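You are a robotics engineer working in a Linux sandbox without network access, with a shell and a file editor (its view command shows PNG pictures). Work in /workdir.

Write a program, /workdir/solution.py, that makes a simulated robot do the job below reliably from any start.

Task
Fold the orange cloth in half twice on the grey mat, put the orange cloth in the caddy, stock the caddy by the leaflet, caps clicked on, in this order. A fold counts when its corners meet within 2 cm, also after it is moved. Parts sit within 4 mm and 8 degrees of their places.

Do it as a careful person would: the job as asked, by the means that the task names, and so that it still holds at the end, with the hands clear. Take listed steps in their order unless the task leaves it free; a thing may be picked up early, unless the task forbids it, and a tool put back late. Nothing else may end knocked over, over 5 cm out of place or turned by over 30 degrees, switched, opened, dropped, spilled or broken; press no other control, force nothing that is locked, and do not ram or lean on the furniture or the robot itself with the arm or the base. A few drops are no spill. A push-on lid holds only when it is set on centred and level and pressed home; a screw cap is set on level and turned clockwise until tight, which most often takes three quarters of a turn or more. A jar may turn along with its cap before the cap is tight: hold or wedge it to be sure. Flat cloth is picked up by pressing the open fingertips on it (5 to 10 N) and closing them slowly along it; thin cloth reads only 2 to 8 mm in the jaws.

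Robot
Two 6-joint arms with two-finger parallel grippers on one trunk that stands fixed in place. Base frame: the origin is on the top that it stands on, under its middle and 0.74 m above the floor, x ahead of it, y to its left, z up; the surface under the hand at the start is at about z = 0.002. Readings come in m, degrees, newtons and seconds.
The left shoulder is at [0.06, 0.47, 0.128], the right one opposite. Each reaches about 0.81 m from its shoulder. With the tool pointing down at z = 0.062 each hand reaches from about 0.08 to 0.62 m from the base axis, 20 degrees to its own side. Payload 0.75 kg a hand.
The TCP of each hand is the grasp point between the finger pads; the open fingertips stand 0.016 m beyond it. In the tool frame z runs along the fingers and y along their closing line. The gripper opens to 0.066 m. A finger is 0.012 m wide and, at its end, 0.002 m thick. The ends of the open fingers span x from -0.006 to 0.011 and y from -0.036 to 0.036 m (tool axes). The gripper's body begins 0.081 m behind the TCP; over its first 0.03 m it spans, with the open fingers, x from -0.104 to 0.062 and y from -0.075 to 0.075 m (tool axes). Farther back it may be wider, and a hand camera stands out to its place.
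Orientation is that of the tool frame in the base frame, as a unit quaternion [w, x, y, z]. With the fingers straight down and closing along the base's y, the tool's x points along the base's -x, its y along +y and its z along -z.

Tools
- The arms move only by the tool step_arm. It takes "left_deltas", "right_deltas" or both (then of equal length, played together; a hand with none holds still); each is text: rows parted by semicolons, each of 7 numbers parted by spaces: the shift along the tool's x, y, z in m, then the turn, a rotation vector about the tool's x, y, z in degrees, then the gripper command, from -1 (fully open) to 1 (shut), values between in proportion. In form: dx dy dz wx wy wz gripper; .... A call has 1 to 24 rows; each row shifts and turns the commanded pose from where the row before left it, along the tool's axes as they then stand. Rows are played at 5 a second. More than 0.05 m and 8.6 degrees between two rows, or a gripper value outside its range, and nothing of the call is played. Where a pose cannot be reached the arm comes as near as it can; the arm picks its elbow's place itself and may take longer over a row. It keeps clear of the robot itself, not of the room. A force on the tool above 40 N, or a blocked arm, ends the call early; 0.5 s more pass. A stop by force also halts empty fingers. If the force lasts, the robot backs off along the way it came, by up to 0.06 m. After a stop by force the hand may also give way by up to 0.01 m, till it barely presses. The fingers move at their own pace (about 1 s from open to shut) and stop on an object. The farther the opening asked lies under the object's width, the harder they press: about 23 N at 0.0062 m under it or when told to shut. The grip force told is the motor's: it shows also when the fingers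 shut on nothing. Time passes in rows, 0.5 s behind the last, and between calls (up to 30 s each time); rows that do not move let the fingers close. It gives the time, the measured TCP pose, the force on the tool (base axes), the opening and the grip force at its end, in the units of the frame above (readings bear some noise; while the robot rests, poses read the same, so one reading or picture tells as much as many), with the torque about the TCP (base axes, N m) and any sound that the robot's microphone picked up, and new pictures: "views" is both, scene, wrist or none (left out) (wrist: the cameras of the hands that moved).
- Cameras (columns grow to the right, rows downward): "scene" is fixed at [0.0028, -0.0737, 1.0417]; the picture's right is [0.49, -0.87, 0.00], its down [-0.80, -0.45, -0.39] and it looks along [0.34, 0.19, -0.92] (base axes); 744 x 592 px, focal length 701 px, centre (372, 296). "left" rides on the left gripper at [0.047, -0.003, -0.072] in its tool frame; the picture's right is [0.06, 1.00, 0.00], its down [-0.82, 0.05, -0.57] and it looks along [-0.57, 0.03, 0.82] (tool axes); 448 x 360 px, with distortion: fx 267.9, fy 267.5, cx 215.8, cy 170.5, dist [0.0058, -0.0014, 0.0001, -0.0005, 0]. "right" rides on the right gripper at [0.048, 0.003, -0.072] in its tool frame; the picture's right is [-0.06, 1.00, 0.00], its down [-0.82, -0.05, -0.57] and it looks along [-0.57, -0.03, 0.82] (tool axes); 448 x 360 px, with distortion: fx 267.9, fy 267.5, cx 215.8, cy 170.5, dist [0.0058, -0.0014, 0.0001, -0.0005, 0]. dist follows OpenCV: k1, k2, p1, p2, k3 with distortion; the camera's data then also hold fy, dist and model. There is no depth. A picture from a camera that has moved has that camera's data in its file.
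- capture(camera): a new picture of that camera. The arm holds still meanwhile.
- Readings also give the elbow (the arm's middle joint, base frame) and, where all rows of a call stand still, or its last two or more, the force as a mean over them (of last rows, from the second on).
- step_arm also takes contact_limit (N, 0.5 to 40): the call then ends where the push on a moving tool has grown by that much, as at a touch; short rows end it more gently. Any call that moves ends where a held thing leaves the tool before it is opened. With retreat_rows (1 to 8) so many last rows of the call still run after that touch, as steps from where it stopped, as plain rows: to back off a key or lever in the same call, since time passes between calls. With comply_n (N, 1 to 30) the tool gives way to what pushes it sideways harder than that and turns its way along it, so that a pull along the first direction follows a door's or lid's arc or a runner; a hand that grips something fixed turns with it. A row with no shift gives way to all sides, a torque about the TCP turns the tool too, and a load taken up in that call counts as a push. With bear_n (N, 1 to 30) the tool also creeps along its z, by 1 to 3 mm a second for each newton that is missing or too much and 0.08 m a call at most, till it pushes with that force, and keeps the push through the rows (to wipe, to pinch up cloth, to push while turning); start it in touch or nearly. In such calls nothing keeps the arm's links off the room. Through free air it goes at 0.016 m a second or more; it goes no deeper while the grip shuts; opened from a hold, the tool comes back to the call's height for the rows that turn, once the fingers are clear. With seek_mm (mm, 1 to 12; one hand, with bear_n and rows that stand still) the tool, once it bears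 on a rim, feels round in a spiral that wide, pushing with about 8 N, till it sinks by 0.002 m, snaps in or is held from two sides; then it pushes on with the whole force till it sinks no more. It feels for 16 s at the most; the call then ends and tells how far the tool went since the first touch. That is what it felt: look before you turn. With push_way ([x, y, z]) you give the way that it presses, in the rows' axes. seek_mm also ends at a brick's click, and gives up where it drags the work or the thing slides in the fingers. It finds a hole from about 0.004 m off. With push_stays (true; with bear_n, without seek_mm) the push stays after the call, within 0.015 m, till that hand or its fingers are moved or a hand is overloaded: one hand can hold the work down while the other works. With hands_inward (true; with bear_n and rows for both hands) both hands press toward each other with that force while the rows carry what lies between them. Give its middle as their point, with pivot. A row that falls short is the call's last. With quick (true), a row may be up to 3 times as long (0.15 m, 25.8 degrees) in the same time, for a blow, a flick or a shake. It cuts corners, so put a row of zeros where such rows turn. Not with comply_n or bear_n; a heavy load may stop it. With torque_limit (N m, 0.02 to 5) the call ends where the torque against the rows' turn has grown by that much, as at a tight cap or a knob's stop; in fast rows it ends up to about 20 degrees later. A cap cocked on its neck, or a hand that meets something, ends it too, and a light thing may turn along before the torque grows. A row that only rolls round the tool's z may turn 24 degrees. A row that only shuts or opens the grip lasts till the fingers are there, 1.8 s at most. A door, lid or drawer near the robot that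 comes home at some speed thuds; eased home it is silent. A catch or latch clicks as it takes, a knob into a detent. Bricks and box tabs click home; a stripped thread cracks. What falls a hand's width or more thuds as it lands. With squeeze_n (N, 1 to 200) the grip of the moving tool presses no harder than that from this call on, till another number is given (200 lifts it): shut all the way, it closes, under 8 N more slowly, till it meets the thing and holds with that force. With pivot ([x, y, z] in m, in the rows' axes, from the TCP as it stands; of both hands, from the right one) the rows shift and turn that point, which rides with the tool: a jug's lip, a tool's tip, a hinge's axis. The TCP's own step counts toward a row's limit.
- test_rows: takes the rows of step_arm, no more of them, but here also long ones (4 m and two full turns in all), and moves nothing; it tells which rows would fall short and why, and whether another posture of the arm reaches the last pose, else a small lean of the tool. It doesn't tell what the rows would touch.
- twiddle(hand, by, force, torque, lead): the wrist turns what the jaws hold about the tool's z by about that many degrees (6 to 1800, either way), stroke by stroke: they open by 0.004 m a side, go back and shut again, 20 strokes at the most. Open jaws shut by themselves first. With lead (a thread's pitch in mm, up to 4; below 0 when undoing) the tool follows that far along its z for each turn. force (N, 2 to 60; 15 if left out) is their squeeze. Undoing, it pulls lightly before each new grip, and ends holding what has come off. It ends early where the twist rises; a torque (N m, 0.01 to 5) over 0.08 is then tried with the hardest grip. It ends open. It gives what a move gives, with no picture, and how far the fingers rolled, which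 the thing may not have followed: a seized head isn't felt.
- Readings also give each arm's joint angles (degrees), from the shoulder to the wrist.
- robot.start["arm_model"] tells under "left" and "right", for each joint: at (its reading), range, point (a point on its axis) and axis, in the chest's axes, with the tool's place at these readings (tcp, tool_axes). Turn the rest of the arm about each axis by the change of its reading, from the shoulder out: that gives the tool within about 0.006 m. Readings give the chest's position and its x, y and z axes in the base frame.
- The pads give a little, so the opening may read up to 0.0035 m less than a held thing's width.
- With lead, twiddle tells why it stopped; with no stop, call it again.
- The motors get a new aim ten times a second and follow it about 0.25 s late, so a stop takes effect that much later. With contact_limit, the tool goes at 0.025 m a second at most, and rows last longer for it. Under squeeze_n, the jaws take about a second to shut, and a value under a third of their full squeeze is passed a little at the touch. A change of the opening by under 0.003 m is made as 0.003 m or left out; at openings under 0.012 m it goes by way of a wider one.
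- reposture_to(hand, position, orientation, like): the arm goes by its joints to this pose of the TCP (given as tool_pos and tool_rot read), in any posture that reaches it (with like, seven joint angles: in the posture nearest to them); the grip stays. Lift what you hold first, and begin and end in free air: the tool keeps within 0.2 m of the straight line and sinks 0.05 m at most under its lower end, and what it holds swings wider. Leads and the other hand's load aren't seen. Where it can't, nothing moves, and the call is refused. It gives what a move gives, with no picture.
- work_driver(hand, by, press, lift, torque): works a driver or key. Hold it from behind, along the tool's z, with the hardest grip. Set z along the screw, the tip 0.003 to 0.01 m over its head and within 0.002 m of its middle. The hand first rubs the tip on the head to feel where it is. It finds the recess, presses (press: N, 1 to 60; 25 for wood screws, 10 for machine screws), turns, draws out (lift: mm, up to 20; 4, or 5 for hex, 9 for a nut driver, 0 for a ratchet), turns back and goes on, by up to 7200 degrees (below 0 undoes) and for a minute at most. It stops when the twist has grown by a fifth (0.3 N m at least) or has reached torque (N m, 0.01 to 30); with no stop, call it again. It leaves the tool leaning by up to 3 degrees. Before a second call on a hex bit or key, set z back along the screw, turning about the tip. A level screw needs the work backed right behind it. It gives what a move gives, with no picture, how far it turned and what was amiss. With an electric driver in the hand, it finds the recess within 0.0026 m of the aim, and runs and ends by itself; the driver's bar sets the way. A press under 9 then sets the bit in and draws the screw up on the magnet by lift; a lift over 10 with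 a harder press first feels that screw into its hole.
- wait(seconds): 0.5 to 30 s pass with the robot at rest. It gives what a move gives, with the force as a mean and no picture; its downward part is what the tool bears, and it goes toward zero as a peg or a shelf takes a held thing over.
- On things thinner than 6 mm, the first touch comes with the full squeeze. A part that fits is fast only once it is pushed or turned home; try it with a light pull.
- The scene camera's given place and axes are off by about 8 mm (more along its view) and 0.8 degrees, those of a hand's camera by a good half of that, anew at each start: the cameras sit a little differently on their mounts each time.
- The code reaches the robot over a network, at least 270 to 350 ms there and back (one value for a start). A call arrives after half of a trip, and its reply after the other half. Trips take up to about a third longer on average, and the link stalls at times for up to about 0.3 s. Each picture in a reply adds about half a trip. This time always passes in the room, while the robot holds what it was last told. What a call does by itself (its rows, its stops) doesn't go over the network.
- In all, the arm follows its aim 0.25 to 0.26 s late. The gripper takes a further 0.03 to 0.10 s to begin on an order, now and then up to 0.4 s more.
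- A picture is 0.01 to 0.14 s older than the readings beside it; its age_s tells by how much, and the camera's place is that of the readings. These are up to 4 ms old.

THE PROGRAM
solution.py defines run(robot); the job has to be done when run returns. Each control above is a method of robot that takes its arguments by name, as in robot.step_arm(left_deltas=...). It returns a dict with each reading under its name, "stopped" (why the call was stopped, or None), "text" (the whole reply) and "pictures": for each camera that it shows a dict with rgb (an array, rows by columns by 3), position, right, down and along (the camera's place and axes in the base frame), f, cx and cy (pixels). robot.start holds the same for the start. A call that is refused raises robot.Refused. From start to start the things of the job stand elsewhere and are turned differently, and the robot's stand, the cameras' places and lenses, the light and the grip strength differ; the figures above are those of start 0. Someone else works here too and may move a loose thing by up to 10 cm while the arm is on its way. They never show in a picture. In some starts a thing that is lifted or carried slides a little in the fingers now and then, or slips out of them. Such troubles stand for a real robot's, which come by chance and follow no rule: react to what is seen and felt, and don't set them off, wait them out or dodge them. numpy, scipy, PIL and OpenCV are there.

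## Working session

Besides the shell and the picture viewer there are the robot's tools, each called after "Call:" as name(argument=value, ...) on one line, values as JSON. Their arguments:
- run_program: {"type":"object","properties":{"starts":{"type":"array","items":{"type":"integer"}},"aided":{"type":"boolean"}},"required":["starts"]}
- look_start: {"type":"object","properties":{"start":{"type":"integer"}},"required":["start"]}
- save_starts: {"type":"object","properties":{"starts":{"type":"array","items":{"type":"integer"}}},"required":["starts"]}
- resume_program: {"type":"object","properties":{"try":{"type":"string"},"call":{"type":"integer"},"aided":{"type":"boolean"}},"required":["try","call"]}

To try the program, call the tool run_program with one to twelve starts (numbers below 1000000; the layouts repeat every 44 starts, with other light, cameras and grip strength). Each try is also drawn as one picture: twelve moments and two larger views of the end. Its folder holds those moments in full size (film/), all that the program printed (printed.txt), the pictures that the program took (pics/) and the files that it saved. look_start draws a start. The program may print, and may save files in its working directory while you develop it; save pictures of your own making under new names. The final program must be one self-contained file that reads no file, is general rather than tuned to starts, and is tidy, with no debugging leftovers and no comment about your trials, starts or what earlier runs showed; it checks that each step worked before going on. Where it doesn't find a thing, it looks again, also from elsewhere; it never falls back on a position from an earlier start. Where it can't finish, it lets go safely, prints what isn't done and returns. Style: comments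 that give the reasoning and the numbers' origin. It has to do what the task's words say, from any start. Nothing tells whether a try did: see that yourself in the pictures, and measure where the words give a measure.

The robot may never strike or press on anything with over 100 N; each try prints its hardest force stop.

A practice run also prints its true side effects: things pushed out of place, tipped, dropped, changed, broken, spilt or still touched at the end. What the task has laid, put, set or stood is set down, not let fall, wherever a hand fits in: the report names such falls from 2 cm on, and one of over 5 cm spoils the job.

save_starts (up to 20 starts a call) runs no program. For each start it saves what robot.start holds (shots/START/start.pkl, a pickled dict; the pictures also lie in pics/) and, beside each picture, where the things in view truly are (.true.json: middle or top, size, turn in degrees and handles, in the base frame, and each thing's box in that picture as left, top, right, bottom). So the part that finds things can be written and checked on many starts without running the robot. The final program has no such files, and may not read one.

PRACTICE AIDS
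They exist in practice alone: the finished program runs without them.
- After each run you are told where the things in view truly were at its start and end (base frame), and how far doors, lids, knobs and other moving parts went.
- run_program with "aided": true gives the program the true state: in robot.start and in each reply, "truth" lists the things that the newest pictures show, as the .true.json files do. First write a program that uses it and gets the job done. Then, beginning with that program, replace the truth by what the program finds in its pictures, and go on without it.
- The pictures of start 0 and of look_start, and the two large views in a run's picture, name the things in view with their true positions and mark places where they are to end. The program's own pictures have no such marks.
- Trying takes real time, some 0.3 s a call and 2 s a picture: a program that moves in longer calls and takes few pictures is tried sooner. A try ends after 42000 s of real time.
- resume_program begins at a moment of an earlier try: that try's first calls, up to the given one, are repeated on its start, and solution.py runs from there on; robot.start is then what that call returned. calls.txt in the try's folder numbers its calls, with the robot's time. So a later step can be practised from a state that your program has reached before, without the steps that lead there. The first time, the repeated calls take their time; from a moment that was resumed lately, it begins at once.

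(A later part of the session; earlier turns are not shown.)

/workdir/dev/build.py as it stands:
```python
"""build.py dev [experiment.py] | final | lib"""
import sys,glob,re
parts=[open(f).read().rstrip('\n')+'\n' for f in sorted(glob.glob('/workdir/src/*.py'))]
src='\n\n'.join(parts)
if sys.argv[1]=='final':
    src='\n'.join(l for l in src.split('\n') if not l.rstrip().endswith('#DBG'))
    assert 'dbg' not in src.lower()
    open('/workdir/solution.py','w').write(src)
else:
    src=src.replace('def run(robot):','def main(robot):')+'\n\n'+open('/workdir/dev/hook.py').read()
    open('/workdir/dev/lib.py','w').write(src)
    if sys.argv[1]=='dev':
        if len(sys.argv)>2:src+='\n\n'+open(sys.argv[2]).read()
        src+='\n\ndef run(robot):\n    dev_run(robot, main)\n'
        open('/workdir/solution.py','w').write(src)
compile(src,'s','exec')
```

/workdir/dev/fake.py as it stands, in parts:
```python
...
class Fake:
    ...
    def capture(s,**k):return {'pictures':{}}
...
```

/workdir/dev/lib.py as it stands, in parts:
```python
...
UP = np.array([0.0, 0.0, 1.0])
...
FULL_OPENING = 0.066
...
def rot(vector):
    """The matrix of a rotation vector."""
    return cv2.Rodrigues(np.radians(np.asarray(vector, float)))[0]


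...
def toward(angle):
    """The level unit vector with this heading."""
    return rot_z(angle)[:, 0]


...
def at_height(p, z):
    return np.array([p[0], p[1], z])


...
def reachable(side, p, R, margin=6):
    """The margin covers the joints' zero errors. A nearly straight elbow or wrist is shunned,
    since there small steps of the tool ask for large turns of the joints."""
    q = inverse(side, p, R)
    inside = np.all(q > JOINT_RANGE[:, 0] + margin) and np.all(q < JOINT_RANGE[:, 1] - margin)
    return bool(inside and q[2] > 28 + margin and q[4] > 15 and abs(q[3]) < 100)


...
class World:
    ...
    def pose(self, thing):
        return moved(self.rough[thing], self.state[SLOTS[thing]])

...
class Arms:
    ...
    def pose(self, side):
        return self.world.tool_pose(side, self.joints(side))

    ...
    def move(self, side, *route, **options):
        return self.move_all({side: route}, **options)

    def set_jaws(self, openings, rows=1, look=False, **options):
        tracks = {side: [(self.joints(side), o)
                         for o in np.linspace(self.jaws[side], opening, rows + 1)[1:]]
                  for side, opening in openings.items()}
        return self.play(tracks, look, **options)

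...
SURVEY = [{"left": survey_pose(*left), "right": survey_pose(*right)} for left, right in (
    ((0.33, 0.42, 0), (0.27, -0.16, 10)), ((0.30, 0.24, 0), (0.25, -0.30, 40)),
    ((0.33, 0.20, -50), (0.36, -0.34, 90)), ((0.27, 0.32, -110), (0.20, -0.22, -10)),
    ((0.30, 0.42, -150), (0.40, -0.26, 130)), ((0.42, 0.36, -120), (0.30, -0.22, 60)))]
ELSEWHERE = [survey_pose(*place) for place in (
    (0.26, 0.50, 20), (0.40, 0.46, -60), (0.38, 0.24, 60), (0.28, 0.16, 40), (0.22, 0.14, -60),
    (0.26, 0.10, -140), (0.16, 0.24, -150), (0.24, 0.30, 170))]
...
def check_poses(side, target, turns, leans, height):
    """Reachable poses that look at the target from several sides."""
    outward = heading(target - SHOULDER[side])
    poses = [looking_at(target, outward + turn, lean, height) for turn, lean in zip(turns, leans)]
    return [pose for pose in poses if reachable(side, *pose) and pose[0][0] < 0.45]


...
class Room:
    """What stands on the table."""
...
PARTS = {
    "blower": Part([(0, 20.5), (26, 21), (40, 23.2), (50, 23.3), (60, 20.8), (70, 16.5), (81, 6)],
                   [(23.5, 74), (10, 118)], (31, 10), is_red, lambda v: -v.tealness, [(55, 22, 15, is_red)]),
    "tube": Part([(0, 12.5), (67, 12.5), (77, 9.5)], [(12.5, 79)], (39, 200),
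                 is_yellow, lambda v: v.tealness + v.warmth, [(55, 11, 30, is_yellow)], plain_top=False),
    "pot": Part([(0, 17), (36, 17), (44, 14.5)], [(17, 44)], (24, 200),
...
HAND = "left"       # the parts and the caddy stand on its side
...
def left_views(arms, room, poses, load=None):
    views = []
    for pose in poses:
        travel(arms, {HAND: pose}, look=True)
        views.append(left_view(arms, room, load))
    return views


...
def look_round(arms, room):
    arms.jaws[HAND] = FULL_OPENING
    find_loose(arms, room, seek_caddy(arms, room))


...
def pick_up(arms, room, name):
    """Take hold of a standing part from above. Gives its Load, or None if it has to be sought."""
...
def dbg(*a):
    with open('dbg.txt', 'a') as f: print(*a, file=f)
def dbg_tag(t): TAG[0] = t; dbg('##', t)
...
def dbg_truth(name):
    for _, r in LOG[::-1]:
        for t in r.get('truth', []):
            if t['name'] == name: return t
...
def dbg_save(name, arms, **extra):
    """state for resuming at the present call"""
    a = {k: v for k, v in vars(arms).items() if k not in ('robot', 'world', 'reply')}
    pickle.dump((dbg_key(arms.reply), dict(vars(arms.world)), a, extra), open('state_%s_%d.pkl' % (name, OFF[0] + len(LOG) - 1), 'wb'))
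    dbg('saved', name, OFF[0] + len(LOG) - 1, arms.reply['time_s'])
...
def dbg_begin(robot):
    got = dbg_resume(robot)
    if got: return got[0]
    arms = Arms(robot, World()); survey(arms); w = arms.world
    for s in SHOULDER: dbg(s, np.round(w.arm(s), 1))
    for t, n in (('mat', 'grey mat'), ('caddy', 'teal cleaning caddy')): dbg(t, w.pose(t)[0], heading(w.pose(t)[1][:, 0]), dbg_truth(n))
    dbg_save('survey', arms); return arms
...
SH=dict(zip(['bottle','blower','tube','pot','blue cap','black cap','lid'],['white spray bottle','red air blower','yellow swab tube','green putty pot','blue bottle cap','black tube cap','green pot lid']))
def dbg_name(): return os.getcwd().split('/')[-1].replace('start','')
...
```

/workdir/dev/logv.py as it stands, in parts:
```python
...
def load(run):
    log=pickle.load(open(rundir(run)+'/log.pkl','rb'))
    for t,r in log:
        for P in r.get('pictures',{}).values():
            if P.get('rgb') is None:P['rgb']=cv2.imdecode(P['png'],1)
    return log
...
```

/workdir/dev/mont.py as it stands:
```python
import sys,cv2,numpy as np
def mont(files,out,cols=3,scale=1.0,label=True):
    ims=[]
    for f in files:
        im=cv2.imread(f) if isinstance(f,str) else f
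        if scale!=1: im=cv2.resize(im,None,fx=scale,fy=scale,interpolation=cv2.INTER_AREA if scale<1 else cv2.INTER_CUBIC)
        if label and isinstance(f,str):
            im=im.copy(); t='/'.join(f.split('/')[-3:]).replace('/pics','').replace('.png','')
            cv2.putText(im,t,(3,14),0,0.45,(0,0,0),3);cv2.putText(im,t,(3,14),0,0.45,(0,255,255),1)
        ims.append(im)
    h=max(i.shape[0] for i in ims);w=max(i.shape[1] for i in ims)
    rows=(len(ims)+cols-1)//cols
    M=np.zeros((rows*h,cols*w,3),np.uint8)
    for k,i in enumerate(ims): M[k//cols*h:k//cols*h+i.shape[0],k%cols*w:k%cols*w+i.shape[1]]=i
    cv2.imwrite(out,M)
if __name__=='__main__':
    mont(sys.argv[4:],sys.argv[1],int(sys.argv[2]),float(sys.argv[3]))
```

```bash
cd /workdir && cat src/b_view.py
```

```text
# ---------------------------------------------------------------------------------------------
# Pictures, and the calibration of the arms from them
# ---------------------------------------------------------------------------------------------

# Sizes of the mat and the caddy, measured in pictures. The caddy's own frame has x along the
# row of sockets, from the first to the last of the leaflet, and y from them toward the tray.
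MAT_HALF = np.array([0.21, 0.19])
MAT_TOP = 0.002
BLOCK = (np.array([-0.1, -0.125, 0.0]), np.array([0.1, -0.063, 0.024]))
TRAY = (np.array([-0.1, -0.063, 0.0]), np.array([0.1, 0.125, 0.034]))
TRAY_MIDDLE = np.array([0.0, 0.031, 0.004])
TRAY_HALF = np.array([0.096, 0.09])
SOCKETS = np.array([[x, -0.094, 0.024] for x in (-0.07025, -0.01925, 0.02875, 0.07075)])
SOCKET_RADII = (0.0165, 0.0215, 0.013, 0.0175)
SOCKET_DEPTH = 0.02

# Colours are told by ln(red / green) and ln(blue / green), which shade hardly changes. Each
# camera's cast is taken out by bringing the wooden top to these values.
WOOD = np.array([0.25, -0.48])


class Edges:
    """Points on a thing's edges, with the edge's direction and the normals of both its faces."""

    def __init__(self, rows):
        self.at, self.along, self.first, self.second = (np.array(c, float) for c in zip(*rows))


def box_edges(low, high, spacing=0.009):
    rows, axes = [], np.eye(3)
    for a, i, j in itertools.product(range(3), (0, 1), (0, 1)):
        b, c = (a + 1) % 3, (a + 2) % 3
        count = max(1, int((high[a] - low[a]) / spacing))
        for t in (np.arange(count) + 0.5) / count:
            p = np.empty(3)
            p[a], p[b], p[c] = low[a] + (high[a] - low[a]) * t, (low, high)[i][b], (low, high)[j][c]
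            rows.append((p, axes[a], axes[b] * (2 * i - 1), axes[c] * (2 * j - 1)))
    return rows


MAT_EDGES = Edges(r for r in box_edges(np.r_[-MAT_HALF, 0], np.r_[MAT_HALF, MAT_TOP])
                  if r[0][2] == MAT_TOP)
CADDY_EDGES = Edges(r for r in box_edges(*BLOCK) + box_edges(*TRAY) if r[0][1] != TRAY[0][1])
RIM_EDGES = Edges((centre + radius * toward(a), toward(a + 90), -toward(a), -toward(a))
                  for centre, radius in zip(SOCKETS, SOCKET_RADII) for a in range(0, 360, 15))


def finger_lines(opening, sign):
    """The corners of a fingertip and the directions of the two long edges that outline the finger
    in its hand's camera (tool frame; triangulated from pictures at several openings)."""
    near, far = (np.array([x, sign * opening / 2, TIP[2]]) for x in (0.0074, -0.0028))
    return near, far, np.array([0.18, sign * 0.511, -1]), np.array([-0.363, sign * 0.101, -1])


def finger_edges(opening):
    rows = []
    for sign in (-1, 1):
        near, far, outer, inner = finger_lines(opening, sign)
        for start, way, steps, out in ((near, outer, np.linspace(0.002, 0.03, 14), [1, 0, 0]),
                                       (far, inner, np.linspace(0.003, 0.055, 20), [0, -sign, 0]),
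                                       (near, far - near, np.linspace(0.2, 0.8, 6), [0, -sign, 0])):
            rows += [(start + way * t, unit(way), out, out) for t in steps]
    return Edges(rows)


def read_pose(reply, side):
    turn = Rotation.from_quat(np.roll(reply[side + "_tool_rot"], -1))
    return np.array(reply[side + "_tool_pos"], float), turn.as_matrix()


def sample(image, pixels, order=1, outside=None):
    mode = {"mode": "nearest"} if outside is None else {"cval": outside}
    return ndimage.map_coordinates(image, [pixels[..., 1], pixels[..., 0]], order=order, **mode)


def blobs(mask, least):
    """The connected parts of a mask with at least so many pixels, the largest first."""
    count, labels, stats, _ = cv2.connectedComponentsWithStats(mask.astype(np.uint8))
    order = sorted(range(1, count), key=lambda k: -stats[k, cv2.CC_STAT_AREA])
    return [labels == k for k in order if stats[k, cv2.CC_STAT_AREA] >= least]


def grow(mask, pixels):
    """The mask widened by so many pixels, or narrowed for a negative number."""
    disc = cv2.getStructuringElement(cv2.MORPH_ELLIPSE, (2 * abs(pixels) + 1,) * 2)
    return (cv2.dilate if pixels > 0 else cv2.erode)(mask.astype(np.uint8), disc) > 0


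class View:
    """A hand camera's picture with the best estimate of where it was taken."""

    def __init__(self, reply, side, world):
        picture = reply["pictures"][side]
        self.side, self.world, self.rgb = side, world, picture["rgb"]
        self.shape = self.rgb.shape[:2]
        self.opening = reply[side + "_opening"]
        p, R = read_pose(reply, side)
        self.joints = inverse(side, p, R)
        axes = np.array([picture["right"], picture["down"], picture["along"]]).T
        self.given_mount = R.T @ (picture["position"] - p), R.T @ axes
        self.given_focal = np.array([picture["f"], picture.get("fy", picture["f"])])
        self.centre = np.array([picture["cx"], picture["cy"]]) - 0.5
        self.radial = picture.get("dist", [0.0])[0]
        self.play = np.zeros(6)     # what the arm's model misses in this one posture
        self.covered = np.zeros(self.shape, bool)   # by parts, which hide the caddy's edges
        self.smooth = cv2.GaussianBlur(self.rgb.astype(np.float32), (0, 0), 0.7) + 4
        world.mounts.setdefault(side, self.given_mount)
        self.balance()
        self.place()

    def balance(self):
        cast = self.world.casts.get(self.side, np.zeros(2))
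        image = self.smooth * np.exp([-cast[0], 0, -cast[1]]).astype(np.float32)
        red, green, blue = np.moveaxis(image, 2, 0)
        level = image.mean(axis=2)
        self.light = np.log(level)
        self.red, self.blue = np.log(red / green), np.log(blue / green)
        # Differences instead of ratios keep a blurred edge in its place.
        self.tealness, self.warmth = (green - red) / level, (red - blue) / level
        wood = (np.abs(self.red - WOOD[0]) < 0.12) & (np.abs(self.blue - WOOD[1]) < 0.15)
        self.table_light = np.median(self.light[wood] if wood.mean() > 0.02 else self.light)

    def place(self):
        """Take up the newest calibration."""
        self.tool = self.world.tool_pose(self.side, self.joints, self.play)
        self.at, self.axes = self.world.camera_pose(self.side, self.tool)
        self.focal = self.given_focal * (1 + self.world.arm(self.side)[FOCAL] / 100)
        mask = np.zeros(self.shape, np.uint8)
        for sign in (-1, 1):
            near, far, outer, inner = finger_lines(self.opening, sign)
            # The last two corners take in the bulge at the finger's root.
            corners = [near, far, far + inner * 0.085, near + outer * 0.055,
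                       near + outer * 0.046 + [0.005, 0, 0], near + outer * 0.046 + [0.005, sign * 0.05, 0],
                       near + outer * 0.07 + [-0.03, sign * 0.05, 0]]
            outline = self.pixels(self.from_tool(np.array(corners)))
            cv2.fillConvexPoly(mask, cv2.convexHull(np.round(outline).astype(np.int32)), 1)
        self.free = ~grow(mask, 3)

    def from_tool(self, points):
        return self.tool[0] + points @ self.tool[1].T

    def for_arm(self, point):
        """Where the arm has to aim, from about this posture, to meet a point seen here."""
        p, R = self.world.tool_pose(self.side, self.joints)
        return p + R @ ((point - self.tool[0]) @ self.tool[1])

    def depth(self, points):
        return (points - self.at) @ self.axes[:, 2]

    def pixels(self, points):
        local = (points - self.at) @ self.axes
        flat = local[..., :2] / np.maximum(local[..., 2:], 0.005)
        bulge = 1 + self.radial * np.minimum((flat ** 2).sum(-1, keepdims=True), 2)
        return flat * bulge * self.focal + self.centre

    def rays(self, pixels):
        flat = (np.asarray(pixels, float) - self.centre) / self.focal
        flat = flat / (1 + self.radial * (flat ** 2).sum(-1, keepdims=True))
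        return np.concatenate([flat, np.ones_like(flat[..., :1])], axis=-1) @ self.axes.T

    def on_plane(self, pixels, z):
        rays = self.rays(pixels)
        return self.at + rays * (z - self.at[2]) / np.minimum(rays[..., 2:], -1e-3)

    def sees(self, points):
        return (sample(self.free, self.pixels(points), 0, False) > 0) & (self.depth(points) > 0.02)

    def find_edges(self, points, along, outward, image, span, least, free=None):
        """Search across predicted edges for where the image falls most steeply going outward.

        Gives the indices of the points with such a fall, its pixels and the pixel normals.
        """
        start = self.pixels(points)
        tangent = unit(self.pixels(points + along * 1e-3) - start)
        normal = tangent[:, ::-1] * [1, -1]
        normal *= np.sign(((self.pixels(points + outward * 1e-3) - start) * normal).sum(1))[:, None]
        steps = np.arange(-span - 2, span + 2.1, 0.5)
        line = start[:, None] + steps[None, :, None] * normal[:, None]
        profile = np.mean([sample(image, line + k * tangent[:, None]) for k in (-1.5, 0, 1.5)], 0)
        steps, fall = steps[2:-2], profile[:, :-4] - profile[:, 4:]
        fall = fall * sample(self.free if free is None else free, line[:, 2:-2], 0, False)
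        peak = np.argmax(fall * (1 - 0.3 * np.abs(steps) / span), 1).clip(1, len(steps) - 2)
        before, top, after = (fall[np.arange(len(points)), peak + k] for k in (-1, 0, 1))
        shift = 0.25 * (before - after) / np.minimum(before - 2 * top + after, -1e-6)
        found = start + (steps[peak] + shift.clip(-0.5, 0.5))[:, None] * normal
        good = np.flatnonzero((top > least) & (before > 0) & (after > 0) & (self.depth(points) > 0.02))
        return good, found[good], normal[good]

    def slopes(self, points, normals):
        """How far the points' pixels move along the normals for a m of their own motion."""
        local = (points - self.at) @ self.axes
        scaled = normals * self.focal / local[:, 2:]
        along = -(scaled * local[:, :2]).sum(1, keepdims=True) / local[:, 2:]
        return np.hstack([scaled, along]) @ self.axes.T

    def teal(self):
        return (self.red < -0.3) & (self.blue > -0.42) & (self.blue < 0.1 - 0.1 * self.red)

    def grey(self):
        return (np.abs(self.red) < 0.15) & (np.abs(self.blue) < 0.25)

    def orange(self):
        return (self.red > 0.2 - 0.36 * self.blue) & (self.blue < -0.2) & (self.red < -1.5 * self.blue)


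def moved(pose, change):
    """A pose shifted by change[:3] (mm) and turned by change[3:] about its own origin."""
    return pose[0] + change[:3] * 1e-3, rot(change[3:]) @ pose[1]


def difference(pose, other):
    return np.r_[(pose[0] - other[0]) * 1e3, rotvec(pose[1] @ other[1].T)]


# What is unknown about an arm, with its likely size (mm, degrees, degrees per N m, per cent).
# The tool is some mm and 2 to 6 degrees off its reading and the camera about 5 mm and 0.4 degrees
# off its given mount; these terms explain that to about 1 mm and 0.15 degrees, the PLAY.
ZEROS, SAG, STAND, MOUNT, FOCAL = slice(0, 6), slice(6, 12), slice(12, 18), slice(18, 24), 24
ARM_SPREAD = np.r_[1.5, 1, 1.2, 2.5, 2.5, 2, 0.01, 0.04, 0.4, 0.7, 0.7, 2,
                   6, 3, 3, 0.25, 0.25, 0.01, 4, 4, 4, 0.25, 0.25, 0.25, 0.5]
PLAY = np.r_[0.8, 0.8, 0.8, 0.15, 0.15, 0.15]
# The caddy may rest with one end on the mat, hence its leeway in height and tilt.
THING_SPREAD = {"mat": np.r_[30, 30, 0.05, 0.01, 0.01, 6], "caddy": np.r_[30, 30, 0.6, 0.15, 0.15, 8]}
NUDGE = np.r_[3, 3, 0.05, 0.01, 0.01, 1.5]     # it slides easily, so every fit allows for this much
SLOTS = {"left": slice(0, 25), "right": slice(25, 50), "mat": slice(50, 56), "caddy": slice(56, 62)}


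class World:
    """One least-squares estimate of both arms' errors and of the mat's and caddy's poses."""

    def __init__(self):
        self.state, self.prior = np.zeros(62), np.zeros(62)
        self.cov = np.diag(np.r_[ARM_SPREAD, ARM_SPREAD, THING_SPREAD["mat"], THING_SPREAD["caddy"]] ** 2)
        self.rough, self.mounts, self.casts = {}, {}, {}

    def arm(self, side):
        return self.state[SLOTS[side]]

    def pose(self, thing):
        return moved(self.rough[thing], self.state[SLOTS[thing]])

    def point(self, thing, own):
        p, R = self.pose(thing)
        return p + np.asarray(own) @ R.T

    def own(self, thing, points):
        p, R = self.pose(thing)
        return (points - p) @ R

    def put(self, thing, x, y, yaw):
        """Start afresh from a rough pose of the thing."""
        slot = SLOTS[thing]
        self.rough[thing] = np.array([x, y, 0.0]), rot_z(yaw)
        self.state[slot] = self.prior[slot] = 0
        self.cov[slot, :] = self.cov[:, slot] = 0
        self.cov[slot, slot] = np.diag(THING_SPREAD[thing] ** 2)

    def tool_pose(self, side, joints, play=np.zeros(6), errors=None):
        """Where the tool truly is at these joint readings."""
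        e = self.arm(side) if errors is None else errors
        p, R, _, _ = forward(side, joints + e[ZEROS] + e[SAG] * gravity_torque(side, joints))
        origin, tilt = moved((SHOULDER[side], np.eye(3)), e[STAND])
        return moved((origin + tilt @ (p - SHOULDER[side]), tilt @ R), play)

    def joints_for(self, side, pose):
        """The joint readings at which the tool truly has this pose."""
        e = self.arm(side)
        origin, tilt = moved((SHOULDER[side], np.eye(3)), e[STAND])
        joints = inverse(side, SHOULDER[side] + tilt.T @ (pose[0] - origin), tilt.T @ pose[1]) - e[ZEROS]
        return joints - e[SAG] * gravity_torque(side, joints)

    def camera_pose(self, side, tool, errors=None):
        e = self.arm(side) if errors is None else errors
        p, R = moved(self.mounts[side], e[MOUNT])
        return tool[0] + tool[1] @ p, tool[1] @ R

    def learn_cast(self, views):
        """The commonest warm colour in a camera's pictures of the table is the wood's."""
        side = views[0].side
        old = self.casts.get(side, np.zeros(2))
        warm = np.concatenate([np.stack([v.red, v.blue], -1)[v.free & (v.light > 4)][::5] for v in views])
        counts, reds, blues = np.histogram2d(*(warm + old).T, (np.arange(0.1, 0.48, 0.01),
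                                                               np.arange(-0.72, -0.27, 0.01)))
        i, j = np.unravel_index(ndimage.gaussian_filter(counts, 3).argmax(), counts.shape)
        self.casts[side] = np.array([reds[i], blues[j]]) - WOOD
        for view in views:
            view.balance()

    def sightings(self, view, thing, span):
        """Edge points of a thing in a view: a list of (points, their pixels, pixel normals, how many were sought)."""
        if thing == "fingers":
            e = finger_edges(view.opening)
            points, R = view.from_tool(e.at), view.tool[1]
            i, found, normal = view.find_edges(points, e.along @ R.T, e.first @ R.T, -view.light, span,
                                               0.25, np.ones(view.shape, bool))
            return [(points[i], found, normal, len(points))]
        p, R = self.pose(thing)
        plans = {"mat": [(MAT_EDGES, -view.warmth, span, 0.15)],
                 "caddy": [(CADDY_EDGES, view.tealness, span, 0.15), (RIM_EDGES, view.light, min(span, 8), 0.12)]}
        result = []
        for e, image, reach, least in plans[thing]:
            points, along, first, second = p + e.at @ R.T, e.along @ R.T, e.first @ R.T, e.second @ R.T
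            keep = view.sees(points) & ~sample(view.covered, view.pixels(points), 0)
            if e is CADDY_EDGES:    # only its outline: there one face is seen and the other is not
                sight = view.at - points
                keep &= ((sight * first).sum(1) > 0) != ((sight * second).sum(1) > 0)
            outward = (first + second) * ([1, 1, 0] if e is MAT_EDGES else 1)
            i, found, normal = view.find_edges(points[keep], along[keep], outward[keep], image, reach, least,
                                               view.free & ~view.covered)
            inside, outside = found - 2.5 * normal, found + 2.5 * normal
            if e is MAT_EDGES:
                fits = (sample(view.warmth, inside) < 0.3) & (sample(view.tealness, inside) < 0.2)
                fits &= sample(view.red, outside) < 0.45
            else:
                fits = sample(view.tealness, outside if e is RIM_EDGES else inside) > 0.2
            result.append((points[keep][i][fits], found[fits], normal[fits], keep.sum()))
        return result

    def adjust(self, views, things, spans, keep=True):
        """Fit the estimate to the things' edges in these views, searching ever closer (pixels).

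        With keep the result becomes the prior knowledge, so a view should be kept only once.
        """
        cov = self.cov.copy()
        cov[SLOTS["caddy"], SLOTS["caddy"]] += np.diag(NUDGE ** 2)
        weight = np.linalg.inv(cov)
        for span in spans:
            normal, gradient, plays = weight.copy(), weight @ (self.state - self.prior), []
            for view in views:
                view.place()
                H, g = self.equations(view, things, span)
                own = np.linalg.inv(H[-6:, -6:] + np.diag(PLAY ** -2.0))
                pull = g[-6:] + view.play / PLAY ** 2
                normal += H[:-6, :-6] - H[:-6, -6:] @ own @ H[-6:, :-6]
                gradient += g[:-6] - H[:-6, -6:] @ own @ pull
                plays.append((own @ pull, own @ H[-6:, :-6]))
            step = -np.linalg.solve(normal, gradient)
            self.state += step
            for view, (alone, coupled) in zip(views, plays):
                view.play = view.play - alone - coupled @ step
        if keep:
            self.prior, self.cov = self.state.copy(), np.linalg.inv(normal)
        for view in views:
            view.place()

    def equations(self, view, things, span):
        """Normal equations of one view in the state and, last, the view's own play."""
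        side, size, camera = view.side, len(self.state) + 6, (view.at, view.axes)
        motion = np.zeros((6, size))    # of the camera, for each unknown
        for k, change in enumerate(np.eye(FOCAL + 1)[:FOCAL] * 1e-3):
            errors = self.arm(side) + change
            tool = self.tool_pose(side, view.joints, view.play, errors)
            motion[:, SLOTS[side].start + k] = difference(self.camera_pose(side, tool, errors), camera) * 1e3
        for k, change in enumerate(np.eye(6) * 1e-3):
            motion[:, k - 6] = difference(self.camera_pose(side, moved(view.tool, change)), camera) * 1e3
        on_mount = np.zeros(size, bool)
        on_mount[SLOTS[side]][MOUNT] = True

        def rigid(slopes, arms):
            return np.hstack([slopes * 1e-3, np.radians(np.cross(arms, slopes))])

        H, g = np.zeros((size, size)), np.zeros(size)
        for thing in things:
            for points, found, normal, _ in self.sightings(view, thing, span):
                shown, slopes = view.pixels(points), view.slopes(points, normal)
                J = -rigid(slopes, points - view.at) @ motion
                if thing == "fingers":
                    J *= on_mount
                else:
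                    J[:, SLOTS[thing]] = rigid(slopes, points - self.pose(thing)[0])
                J[:, SLOTS[side].start + FOCAL] = ((shown - view.centre) * normal).sum(1) / 100
                miss = ((shown - found) * normal).sum(1)
                # Neighbouring points share their errors, so each counts as good to 1 pixel only.
                scale = max(1.0, span / 5)
                weights = 1 / (scale ** 2 + (miss * 1.5) ** 2)
                H += J.T @ (J * weights[:, None])
                g += J.T @ (weights * miss)
        return H, g

    def support(self, views, thing):
        """For each kind of the thing's edges: how many points lie within a pixel of the estimate, of how many."""
        return np.sum([[(np.sum(np.abs(((view.pixels(points) - found) * normal).sum(1)) < 1), sought)
                        for points, found, normal, sought in self.sightings(view, thing, 4)] for view in views], 0)

    def copy(self):
        return [part.copy() for part in (self.state, self.prior, self.cov, self.rough)]

    def restore(self, saved, views=()):
        self.state, self.prior, self.cov, self.rough = (part.copy() for part in saved)
        for view in views:
            view.play = np.zeros(6)
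            view.place()


class Map:
    """A square grid over the table, for what the views show as seen from straight above."""

    def __init__(self, low, high, cell):
        self.low, self.cell = np.array(low[:2], float), cell
        self.shape = tuple(np.ceil((np.array(high[:2]) - self.low) / cell).astype(int)[::-1])

    def points(self, z):
        rows, columns = np.indices(self.shape)
        return self.to_table(np.stack([columns, rows], -1), z)

    def to_table(self, cells, z):
        xy = self.low + np.asarray(cells) * self.cell
        return np.concatenate([xy, np.full_like(xy[..., :1], z)], axis=-1)

    def to_cells(self, points):
        return (np.asarray(points)[..., :2] - self.low) / self.cell

    def warp(self, view, image, z):
        """The image on the plane at height z, and where the view sees that plane."""
        points = self.points(z)
        return sample(image.astype(np.float32), view.pixels(points)), view.sees(points)


TABLE = Map((-0.1, -0.65), (0.7, 0.65), 0.005)


def find_rectangle(views, colour, half, z):
    """x, y and yaw (up to half a turn) of the rectangle that this colour fills best, or None."""
    votes, seen = np.zeros(TABLE.shape), np.zeros(TABLE.shape)
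    for view in views:
        mask, visible = TABLE.warp(view, colour(view), z)
        votes += (2 * mask - 1) * visible
        seen += visible
    votes = (votes / np.maximum(seen, 1)).astype(np.float32)
    reach = int(norm(half) / TABLE.cell) + 6
    offsets = np.moveaxis(np.indices((2 * reach + 1,) * 2)[::-1] - reach, 0, -1) * TABLE.cell
    best = (0.15 * 4 * half.prod() / TABLE.cell ** 2, None)    # less than that is no find
    for yaw in range(0, 180, 3):
        beyond = (np.abs(offsets @ rot_z(yaw)[:2, :2]) - half).max(-1)
        # The colour should fill the rectangle and be missing from a band around it.
        kernel = np.where(beyond < 0, 1, np.where(beyond < 0.025, -1, 0)).astype(np.float32)
        score = cv2.filter2D(votes, -1, kernel, borderType=cv2.BORDER_CONSTANT)
        _, top, _, cell = cv2.minMaxLoc(score)
        if top > best[0]:
            best = top, (*TABLE.to_table(cell, z)[:2], yaw)
    return best[1]


WIDE = (30, 22, 16, 11, 8, 6, 4, 3, 3)      # 6 degrees of error are 28 pixels
CLOSE = (8, 5, 3, 3)


def caddy_in_place(world, views, spans=WIDE[2:]):
    """Fit the caddy near its last place; it is there if most of the edges in view bear that out."""
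    saved = world.copy()
    world.adjust(views, ("caddy", "mat"), spans)
    met, shown = world.support(views, "caddy").sum(0)
    dbg("caddy", difference(world.pose("caddy"), moved(saved[3]["caddy"], saved[0][SLOTS["caddy"]]))[[0, 1, 5]].round(1), world.support(views, "caddy").tolist())  #DBG
    if met >= max(8, 0.45 * shown):
        return True
    world.restore(saved, views)
    return False


def settle_heading(world, views, things, rough, quarters):
    """Fit the first of the things at each of so many quarter turns, as its rough outline is nearly
    square. The fit that most edges bear out is kept, if its last kind of edges shows at all."""
    if rough is None:
        return False
    saved, tries = world.copy(), []
    for quarter in range(quarters):
        world.put(things[0], rough[0], rough[1], rough[2] + 90 * quarter)
        world.adjust(views, things, WIDE, keep=False)
        met = world.support(views, things[0])[:, 0]
        tries.append((met[0] + 2 * met[-1], met[-1], world.copy()))
        world.restore(saved, views)
    dbg("heading", things[0], [int(t[0]) for t in tries])  #DBG
    _, met, best = max(tries, key=lambda t: t[0])
    if met >= 15:
        world.restore(best, views)
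    return met >= 15


def find_mat(world, views):
    # The cloth lies on the mat and the caddy may, so their pixels tell nothing about it.
    rough = find_rectangle(views, lambda view: view.grey() + 0.5 * (view.teal() | view.orange()), MAT_HALF, MAT_TOP)
    return settle_heading(world, views, ("mat",), rough, 2)


def find_caddy(world, views):
    rough = find_rectangle(views, View.teal, np.array([0.1, 0.125]), 0.02)
    return settle_heading(world, views, ("caddy", "mat"), rough, 4)
```

```bash
cd /workdir && grep -il "slip\|has left\|left the" runs/*/dbg.txt | tr '\n' ' '; echo; grep -ih "slip\|has left\|left the" runs/*/dbg.txt | cut -c1-60,150-420 | tail -12; grep -h "LOST" runs/*/dbg.txt | sort | uniq -c | sort -rn | head -20
```

```text
runs/004_start3/dbg.txt runs/008_start0/dbg.txt runs/011_start0/dbg.txt runs/017_start0/dbg.txt runs/019_start0/dbg.txt runs/019_start4/dbg.txt runs/024_start10/dbg.txt runs/024_start8/dbg.txt runs/027_start13/dbg.txt runs/031_start13/dbg.txt runs/031_start2/dbg.txt runs/034_start4/dbg.txt runs/065_start5/dbg.txt runs/065_start8/dbg.txt runs/072_start3/dbg.txt runs/121_start10/dbg.txt runs/137_start58/dbg.txt 
 17  359 l n5 [ 0.3755 -0.0178  0.0316] e [ -1.9   1.5 -10.9eld thing left the tool; the commanded pose is now the measured one']
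 17  359 r n5 [ 0.3286 -0.139   0.0295] e [  1.1  -3.2 -10.5e held thing left the tool; the commanded pose is now the measured one']
151  407 l n1 [ 0.3741 -0.0623  0.0074] e [ 0.7  0.3  0.2  0: [0.5069, -0.0034, 0.862]} ['stopped in row 1 (left hand): the held thing left the tool; the commanded pose is now the measured one']
111  324 l n1 [ 0.3721 -0.0326  0.0065] e [ 0.9  0.3 -0.   0 [0.5086, -0.0051, 0.861]} ['stopped in row 1 (left hand): the held thing left the tool; the commanded pose is now the measured one']
 24  322 l n1 [ 0.3755 -0.0193  0.0054] e [ 0.5 -0.6 -0.2 -0.4232, 0.0007, 0.906]} ['stopped in row 1 (left hand): the held thing left the tool; the commanded pose is now the measured one']
 30  332 l n1 [ 0.3753 -0.0215  0.0056] e [ 2.2 -0.6 -0.3 -0.43, 0.0028, 0.9028]} ['stopped in row 1 (left hand): the held thing left the tool; the commanded pose is now the measured one']
336  959 l n24 [0.3995 0.0159 0.258 ] e [-13.3   2.2  -9.1  e held thing left the tool; the commanded pose is now the measured one']
336  959 r n24 [ 0.3849 -0.2119  0.2637] e [-18.5   8.   -4. held thing left the tool; the commanded pose is now the measured one']
653 1906 l n22 [ 0.2375 -0.0527  0.2629] e [ 0.8  1.2 -5.   ld thing left the tool; the commanded pose is now the measured one']
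653 1906 r n22 [ 0.2456 -0.3082  0.2679] e [ 8.8  9.7 -0.1  ld thing left the tool; the commanded pose is now the measured one']
678 1981 l n24 [ 0.2705 -0.0566  0.0766] e [50.2  0.2 45.6 -eld thing left the tool; the commanded pose is now the measured one']
678 1981 r n24 [ 0.2739 -0.3194  0.0768] e [55.3 -1.  46.8 -ld thing left the tool; the commanded pose is now the measured one']
     25 ## LOST bottle pick None
     12 ## LOST pot pick None
      3 ## LOST blue cap pick None
      1 ## LOST pot held stopped in row 5 (left hand): the held thing left the tool; the commanded pose is now the measured one
      1 ## LOST lid pick None
      1 ## LOST bottle held stopped in row 5 (left hand): the held thing left the tool; the commanded pose is now the measured one
      1 ## LOST black cap pick None
```

```bash
cd /workdir && cat dev/replay.py dev/mkset.py; ls -d runs/1[0-9][0-9]_* | sed 's/runs\///' | tr '\n' ' ' | cut -c1-1500
```

```text
import sys;sys.path.insert(0,'/workdir/dev')
from lib import *
import lib
from logv import load,rundir
from mont import mont
lib.dbg_move=lambda *a:None
lib.dbg=lambda *a:print(*a)
class Replay:
    Refused=Exception
    def __init__(s,run):
        s.log=load(run);s.start=s.log[0][1];s.i=0
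    def __getattr__(s,n):
        def f(**k):
            s.i+=1;return s.log[s.i][1]
        return f
def draw(v,things=('mat','caddy'),scale=1):
    im=cv2.resize(np.ascontiguousarray(v.rgb[...,::-1]),None,fx=scale,fy=scale,interpolation=cv2.INTER_CUBIC)
    w=v.world
    for t,es in(('mat',[MAT_EDGES]),('caddy',[CADDY_EDGES,RIM_EDGES])):
        if t not in things or t not in w.rough:continue
        for e in es:
            P=w.point(t,e.at)
            for p in v.pixels(P)[v.depth(P)>.02]:
                cv2.circle(im,tuple(np.clip((p+.5)*scale-.5,-1e4,1e4).round().astype(int).tolist()),1,(0,0,255),-1)
    return im
def offline_survey(run,last=None):
    log=load(run);w=World()
    allv=[]
    for i,(t,r) in enumerate(log):
        if i==0 or (t not in('','survey')):continue
        if last and i>last:break
        allv+=[View(r,s,w) for s in SHOULDER if s in r.get('pictures',{})]
    views=allv[:12]
    for side in SHOULDER:
        own = [view for view in views if view.side == side]
        w.mounts[side] = (np.mean([v.given_mount[0] for v in own], 0),Rotation.from_matrix([v.given_mount[1] for v in own]).mean().as_matrix())
        w.learn_cast(own)
    w.adjust(views, ("fingers",), WIDE)
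    w.put("mat", *find_rectangle(views, View.grey, MAT_HALF, MAT_TOP))
    assert find_caddy(w, [view for view in views if view.side == "left"], ("mat",))
    w.adjust(views, ("mat", "caddy"), WIDE, keep=False)
    for v in allv:v.balance()
    w.adjust(allv, ("mat", "caddy"), WIDE)
    return log,w,allv
"""survey views of the left hand with the true places of the parts"""
import sys,glob,pickle,os;sys.path.insert(0,'/workdir/dev')
from replay import *
SH=dict(zip(['bottle','blower','tube','pot','blue cap','black cap','lid'],['white spray bottle','red air blower','yellow swab tube','green putty pot','blue bottle cap','black tube cap','green pot lid']))
seen=set();out=[]
for f in sorted(glob.glob('/workdir/runs/*/state_survey*.pkl'),reverse=True):
    d=os.path.dirname(f);r=d.split('/')[-1];s=r.split('start')[1]
    if s in seen or r=='137_start58' or not os.path.exists(d+'/log.pkl'):continue
    try:
        k,w,a,e=pickle.load(open(f,'rb'));log=load(r)
    except Exception as x:print(r,x);continue
    if len(w['state'])!=62:continue
    T={}
    for t,rep in log[:12]:
        for q in rep.get('truth',[]):T.setdefault(q['name'],q)
    if not all(v in T for v in SH.values()):continue
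    seen.add(s);keep=lambda rep:{k:v for k,v in rep.items() if k!='truth'}
    tr={n:np.array(T[v]['centre']) for n,v in SH.items()}
    out.append((r,w,[keep(rep) for t,rep in log[1:12] if 'left' in rep.get('pictures',{})][:6],tr))
    later=[keep(rep) for t,rep in log if t=='bottle' and 'left' in rep.get('pictures',{})]
    if r=='137_start55':out+=[(r+'b',w,later[:6],tr),(r+'c',w,later[:14],tr)]
pickle.dump(out,open('/workdir/dev/partset.pkl','wb'));print(len(out),[o[0] for o in out])
100_start3 101_start1 102_start6 103_start0 103_start14 103_start16 103_start2 103_start4 103_start5 103_start7 103_start8 104_start4 105_start4 106_start0 106_start10 106_start14 106_start16 106_start2 106_start3 106_start5 106_start9 107_start9 108_start9 109_start9 110_start9 111_start9 112_start10 113_start3 114_start14 115_start10 116_start3 117_start14 118_start10 119_start3 120_start14 121_start0 121_start1 121_start10 121_start11 121_start14 121_start16 121_start17 121_start2 121_start3 121_start5 121_start6 121_start8 122_start14 123_start14 124_start14 125_start14 126_start14 127_start14 128_start0 128_start1 128_start10 128_start11 128_start14 128_start16 128_start17 128_start2 128_start3 128_start5 128_start6 128_start8 129_start14 130_start6 131_start14 132_start6 133_start14 134_start6 135_start6 136_start6 137_start44 137_start45 137_start46 137_start47 137_start48 137_start49 137_start50 137_start51 137_start52 137_start55 137_start58 137_start59 138_start48 139_start11 140_start48 141_start50 
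```

```bash
cd /workdir && for r in 024_start10 024_start8; do grep -B3 -A1 "left the tool" runs/$r/dbg.txt | cut -c1-130 | head -8; done; grep -h "held thing left" runs/0{27,31,34}*/dbg.txt | cut -c1-70; cat dev/logv.py; python - <<'E'
import sys;sys.path.insert(0,'dev')
from logv import load
L=load('024_start10')
for t,r in L[::-1]:
    for q in r.get('truth',[]):
        if q.get('tilt',0)>30: print(q);raise SystemExit
E
python - <<'E'
import sys;sys.path.insert(0,'/workdir/dev')
from logv import load
L=load('024_start8')
for t,r in L[::-1]:
    for q in r.get('truth',[]):
        if q.get('tilt',0)>30: print(q);raise SystemExit
E
```

```text
 37  120 l n1 [0.2516 0.122  0.0393] e [ 0.   0.6 -1.5 -0.   0.2 -0.1] F [-0.4, 1.4, 2.6] op 0.0301 18.6 {'squeeze_n': 20} 
grip bottle 0.0301 18.6 [ 2.6 -0.  55.3]
true [ 2.4  1.2 -0. ] 0 
 38  122 l n13 [0.252  0.1225 0.1443] e [ -73.6 -149.9  -29.7    0.     0.2  -24.4] F [0.4, -1.6, -1.9] op 0.0 25.9  ['stopped in 
true [  0.9 -10.  105. ] 0 
## LOST bottle held stopped in row 5 (left hand): the held thing left the tool; the commanded pose is now the measured one
{'name': 'white spray bottle', 'centre': [0.239, 0.117, 0.048], 'size': [0.032, 0.032, 0.096], 'yaw': -163.0, 'tilt': 0, 'foot_top
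136  327 l n1 [0.1962 0.256  0.0229] e [-0.3  0.1 -1.  -0.1 -0.1 -0.1] F [0.9, -0.9, 5.6] op 0.0327 22.1 {'squeeze_n': 25} 
grip pot 0.0327 22.1 [ 1.7  0.  38.9]
true [0.5 0.5 0. ] 0 
137  330 l n13 [0.1944 0.2575 0.1333] e [-124.2   74.9  -40.7    0.3    0.3    0.5] F [-1.4, 2.1, 0.1] op 0.0 5.8  ['stopped in ro
true [ 30.1  34.  114.6] 90 
## LOST pot held stopped in row 5 (left hand): the held thing left the tool; the commanded pose is now the measured one
{'name': 'green putty pot', 'centre': [0.209, 0.299, 0.017], 'size': [0.034, 0.034, 0.044], 'yaw': -14.0, 'tilt': 90, 'foot_top_z'
215  621 l n24 [0.2681 0.0193 0.2624] e [53.4 -2.2 -6.1 -0.5 -7.7 -7.1
215  621 r n24 [ 0.2613 -0.2235  0.263 ] e [47.6 17.5 -5.2  3.5 -3.4  
161  498 l n24 [0.3561 0.0068 0.1714] e [155.2   2.9 139.5 -10.9 -22.9
161  498 r n24 [ 0.3597 -0.2578  0.1732] e [164.9  -0.6 143.2  -0.6   
181  560 l n22 [ 0.2427 -0.03    0.2569] e [ 29.  -35.1 -11.6  -4.4  -
181  560 r n22 [ 0.229  -0.2595  0.2656] e [17.2 -3.  -1.2  7.7  6.  -
214  631 l n24 [0.3288 0.0047 0.1503] e [137.8   2.4 120.1 -16.5  -9.5
214  631 r n24 [ 0.3314 -0.2591  0.1567] e [143.1  -2.  126.7  -0.2   
 17  359 l n5 [ 0.3755 -0.0178  0.0316] e [ -1.9   1.5 -10.9   0.5   0
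 17  359 r n5 [ 0.3286 -0.139   0.0295] e [  1.1  -3.2 -10.5  -0.4   0
import sys,pickle,cv2,numpy as np,glob
sys.path.insert(0,'/workdir/dev')
from mont import mont
def rundir(run):return sorted(glob.glob(f'/workdir/runs/{run}'))[-1]
def load(run):
    log=pickle.load(open(rundir(run)+'/log.pkl','rb'))
    for t,r in log:
        for P in r.get('pictures',{}).values():
            if P.get('rgb') is None:P['rgb']=cv2.imdecode(P['png'],1)
    return log
def pics(run,sel=None,cam=None,tag=None):
    log=load(run);out=[]
    for i,(t,r) in enumerate(log):
        if sel and i not in sel:continue
        if tag and not t.startswith(tag):continue
        for c,P in r.get('pictures',{}).items():
            if cam and c not in cam:continue
            im=np.ascontiguousarray(P['rgb'][...,::-1])
            if c=='scene' and cam!=['scene']:im=cv2.resize(im,(452,360),interpolation=cv2.INTER_AREA)[:,:448].copy()
            s=f'{i} {t} {c[0]}';cv2.putText(im,s,(3,20),0,0.7,(0,0,0),4);cv2.putText(im,s,(3,20),0,0.7,(0,255,255),1);out.append(im)
    return out
if __name__=='__main__':
    a=sys.argv;sel=[i for p in a[2].split(',') for i in range(int(p.split('-')[0]),int(p.split('-')[-1])+1)]
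    ims=[i for run in a[1].split(',') for i in pics(run,sel,a[5].split(',') if len(a)>5 else None)]
    mont(ims,'/workdir/dev/v/a.png',int(a[3]),float(a[4]));print(len(ims))
{'name': 'red data plug', 'centre': [0.257, -0.545, 0.004], 'size': [0.008, 0.016, 0.03], 'yaw': 90.0, 'tilt': 90, 'foot_top_z': [0.0, 0.009]}
{'name': 'green putty pot', 'centre': [0.209, 0.299, 0.017], 'size': [0.034, 0.034, 0.044], 'yaw': -14.0, 'tilt': 90, 'foot_top_z': [-0.004, 0.038]}
```

```bash
cd /workdir && cat > dev/x51.py <<'E'
def main(robot):
    import zlib
    rng=np.random.default_rng(zlib.crc32(dbg_name().encode()))
    arms=dbg_begin(robot);room=Room(arms.world);look_round(arms,room)
    names=list(PARTS);rng.shuffle(names)
    for name in names:
        dbg_tag('drop '+name)
        load=name in room.feet and pick_up(arms,room,name)
        if not load:look_round(arms,room);continue
        p,R=arms.pose(HAND);h=.09+.03*rng.random()
        arms.move(HAND,(p+UP*h,R))
        tilt=rot(toward(360*rng.random())*rng.uniform(15,30))
        if PARTS[name].height<.03:tilt=rot(toward(360*rng.random())*rng.uniform(20,40))
        if reachable(HAND,p+UP*h,tilt@R):arms.move(HAND,(p+UP*h,tilt@R))
        arms.set_jaws({HAND:FULL_OPENING})
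        arms.move(HAND,(p+UP*.18,R))
        robot.capture(camera='scene');dbg('dropped',dbg_truth(SH[name]))
    dbg_save('dropped',arms,feet=room.feet,stocked=room.stocked)
    dbg_tag('round');left_views(arms,room,[pair[HAND] for pair in SURVEY])
    dbg_tag('else');left_views(arms,room,ELSEWHERE)
    for name in names:
        dbg_tag('close '+name);c=at_height(dbg_truth(SH[name])['centre'],.015)
        left_views(arms,room,check_poses(HAND,c,(-100,0,100),(-10,-10,-10),.16))
    robot.capture(camera='scene')
E
python dev/build.py dev dev/x51.py
```

```text
(no output)
```

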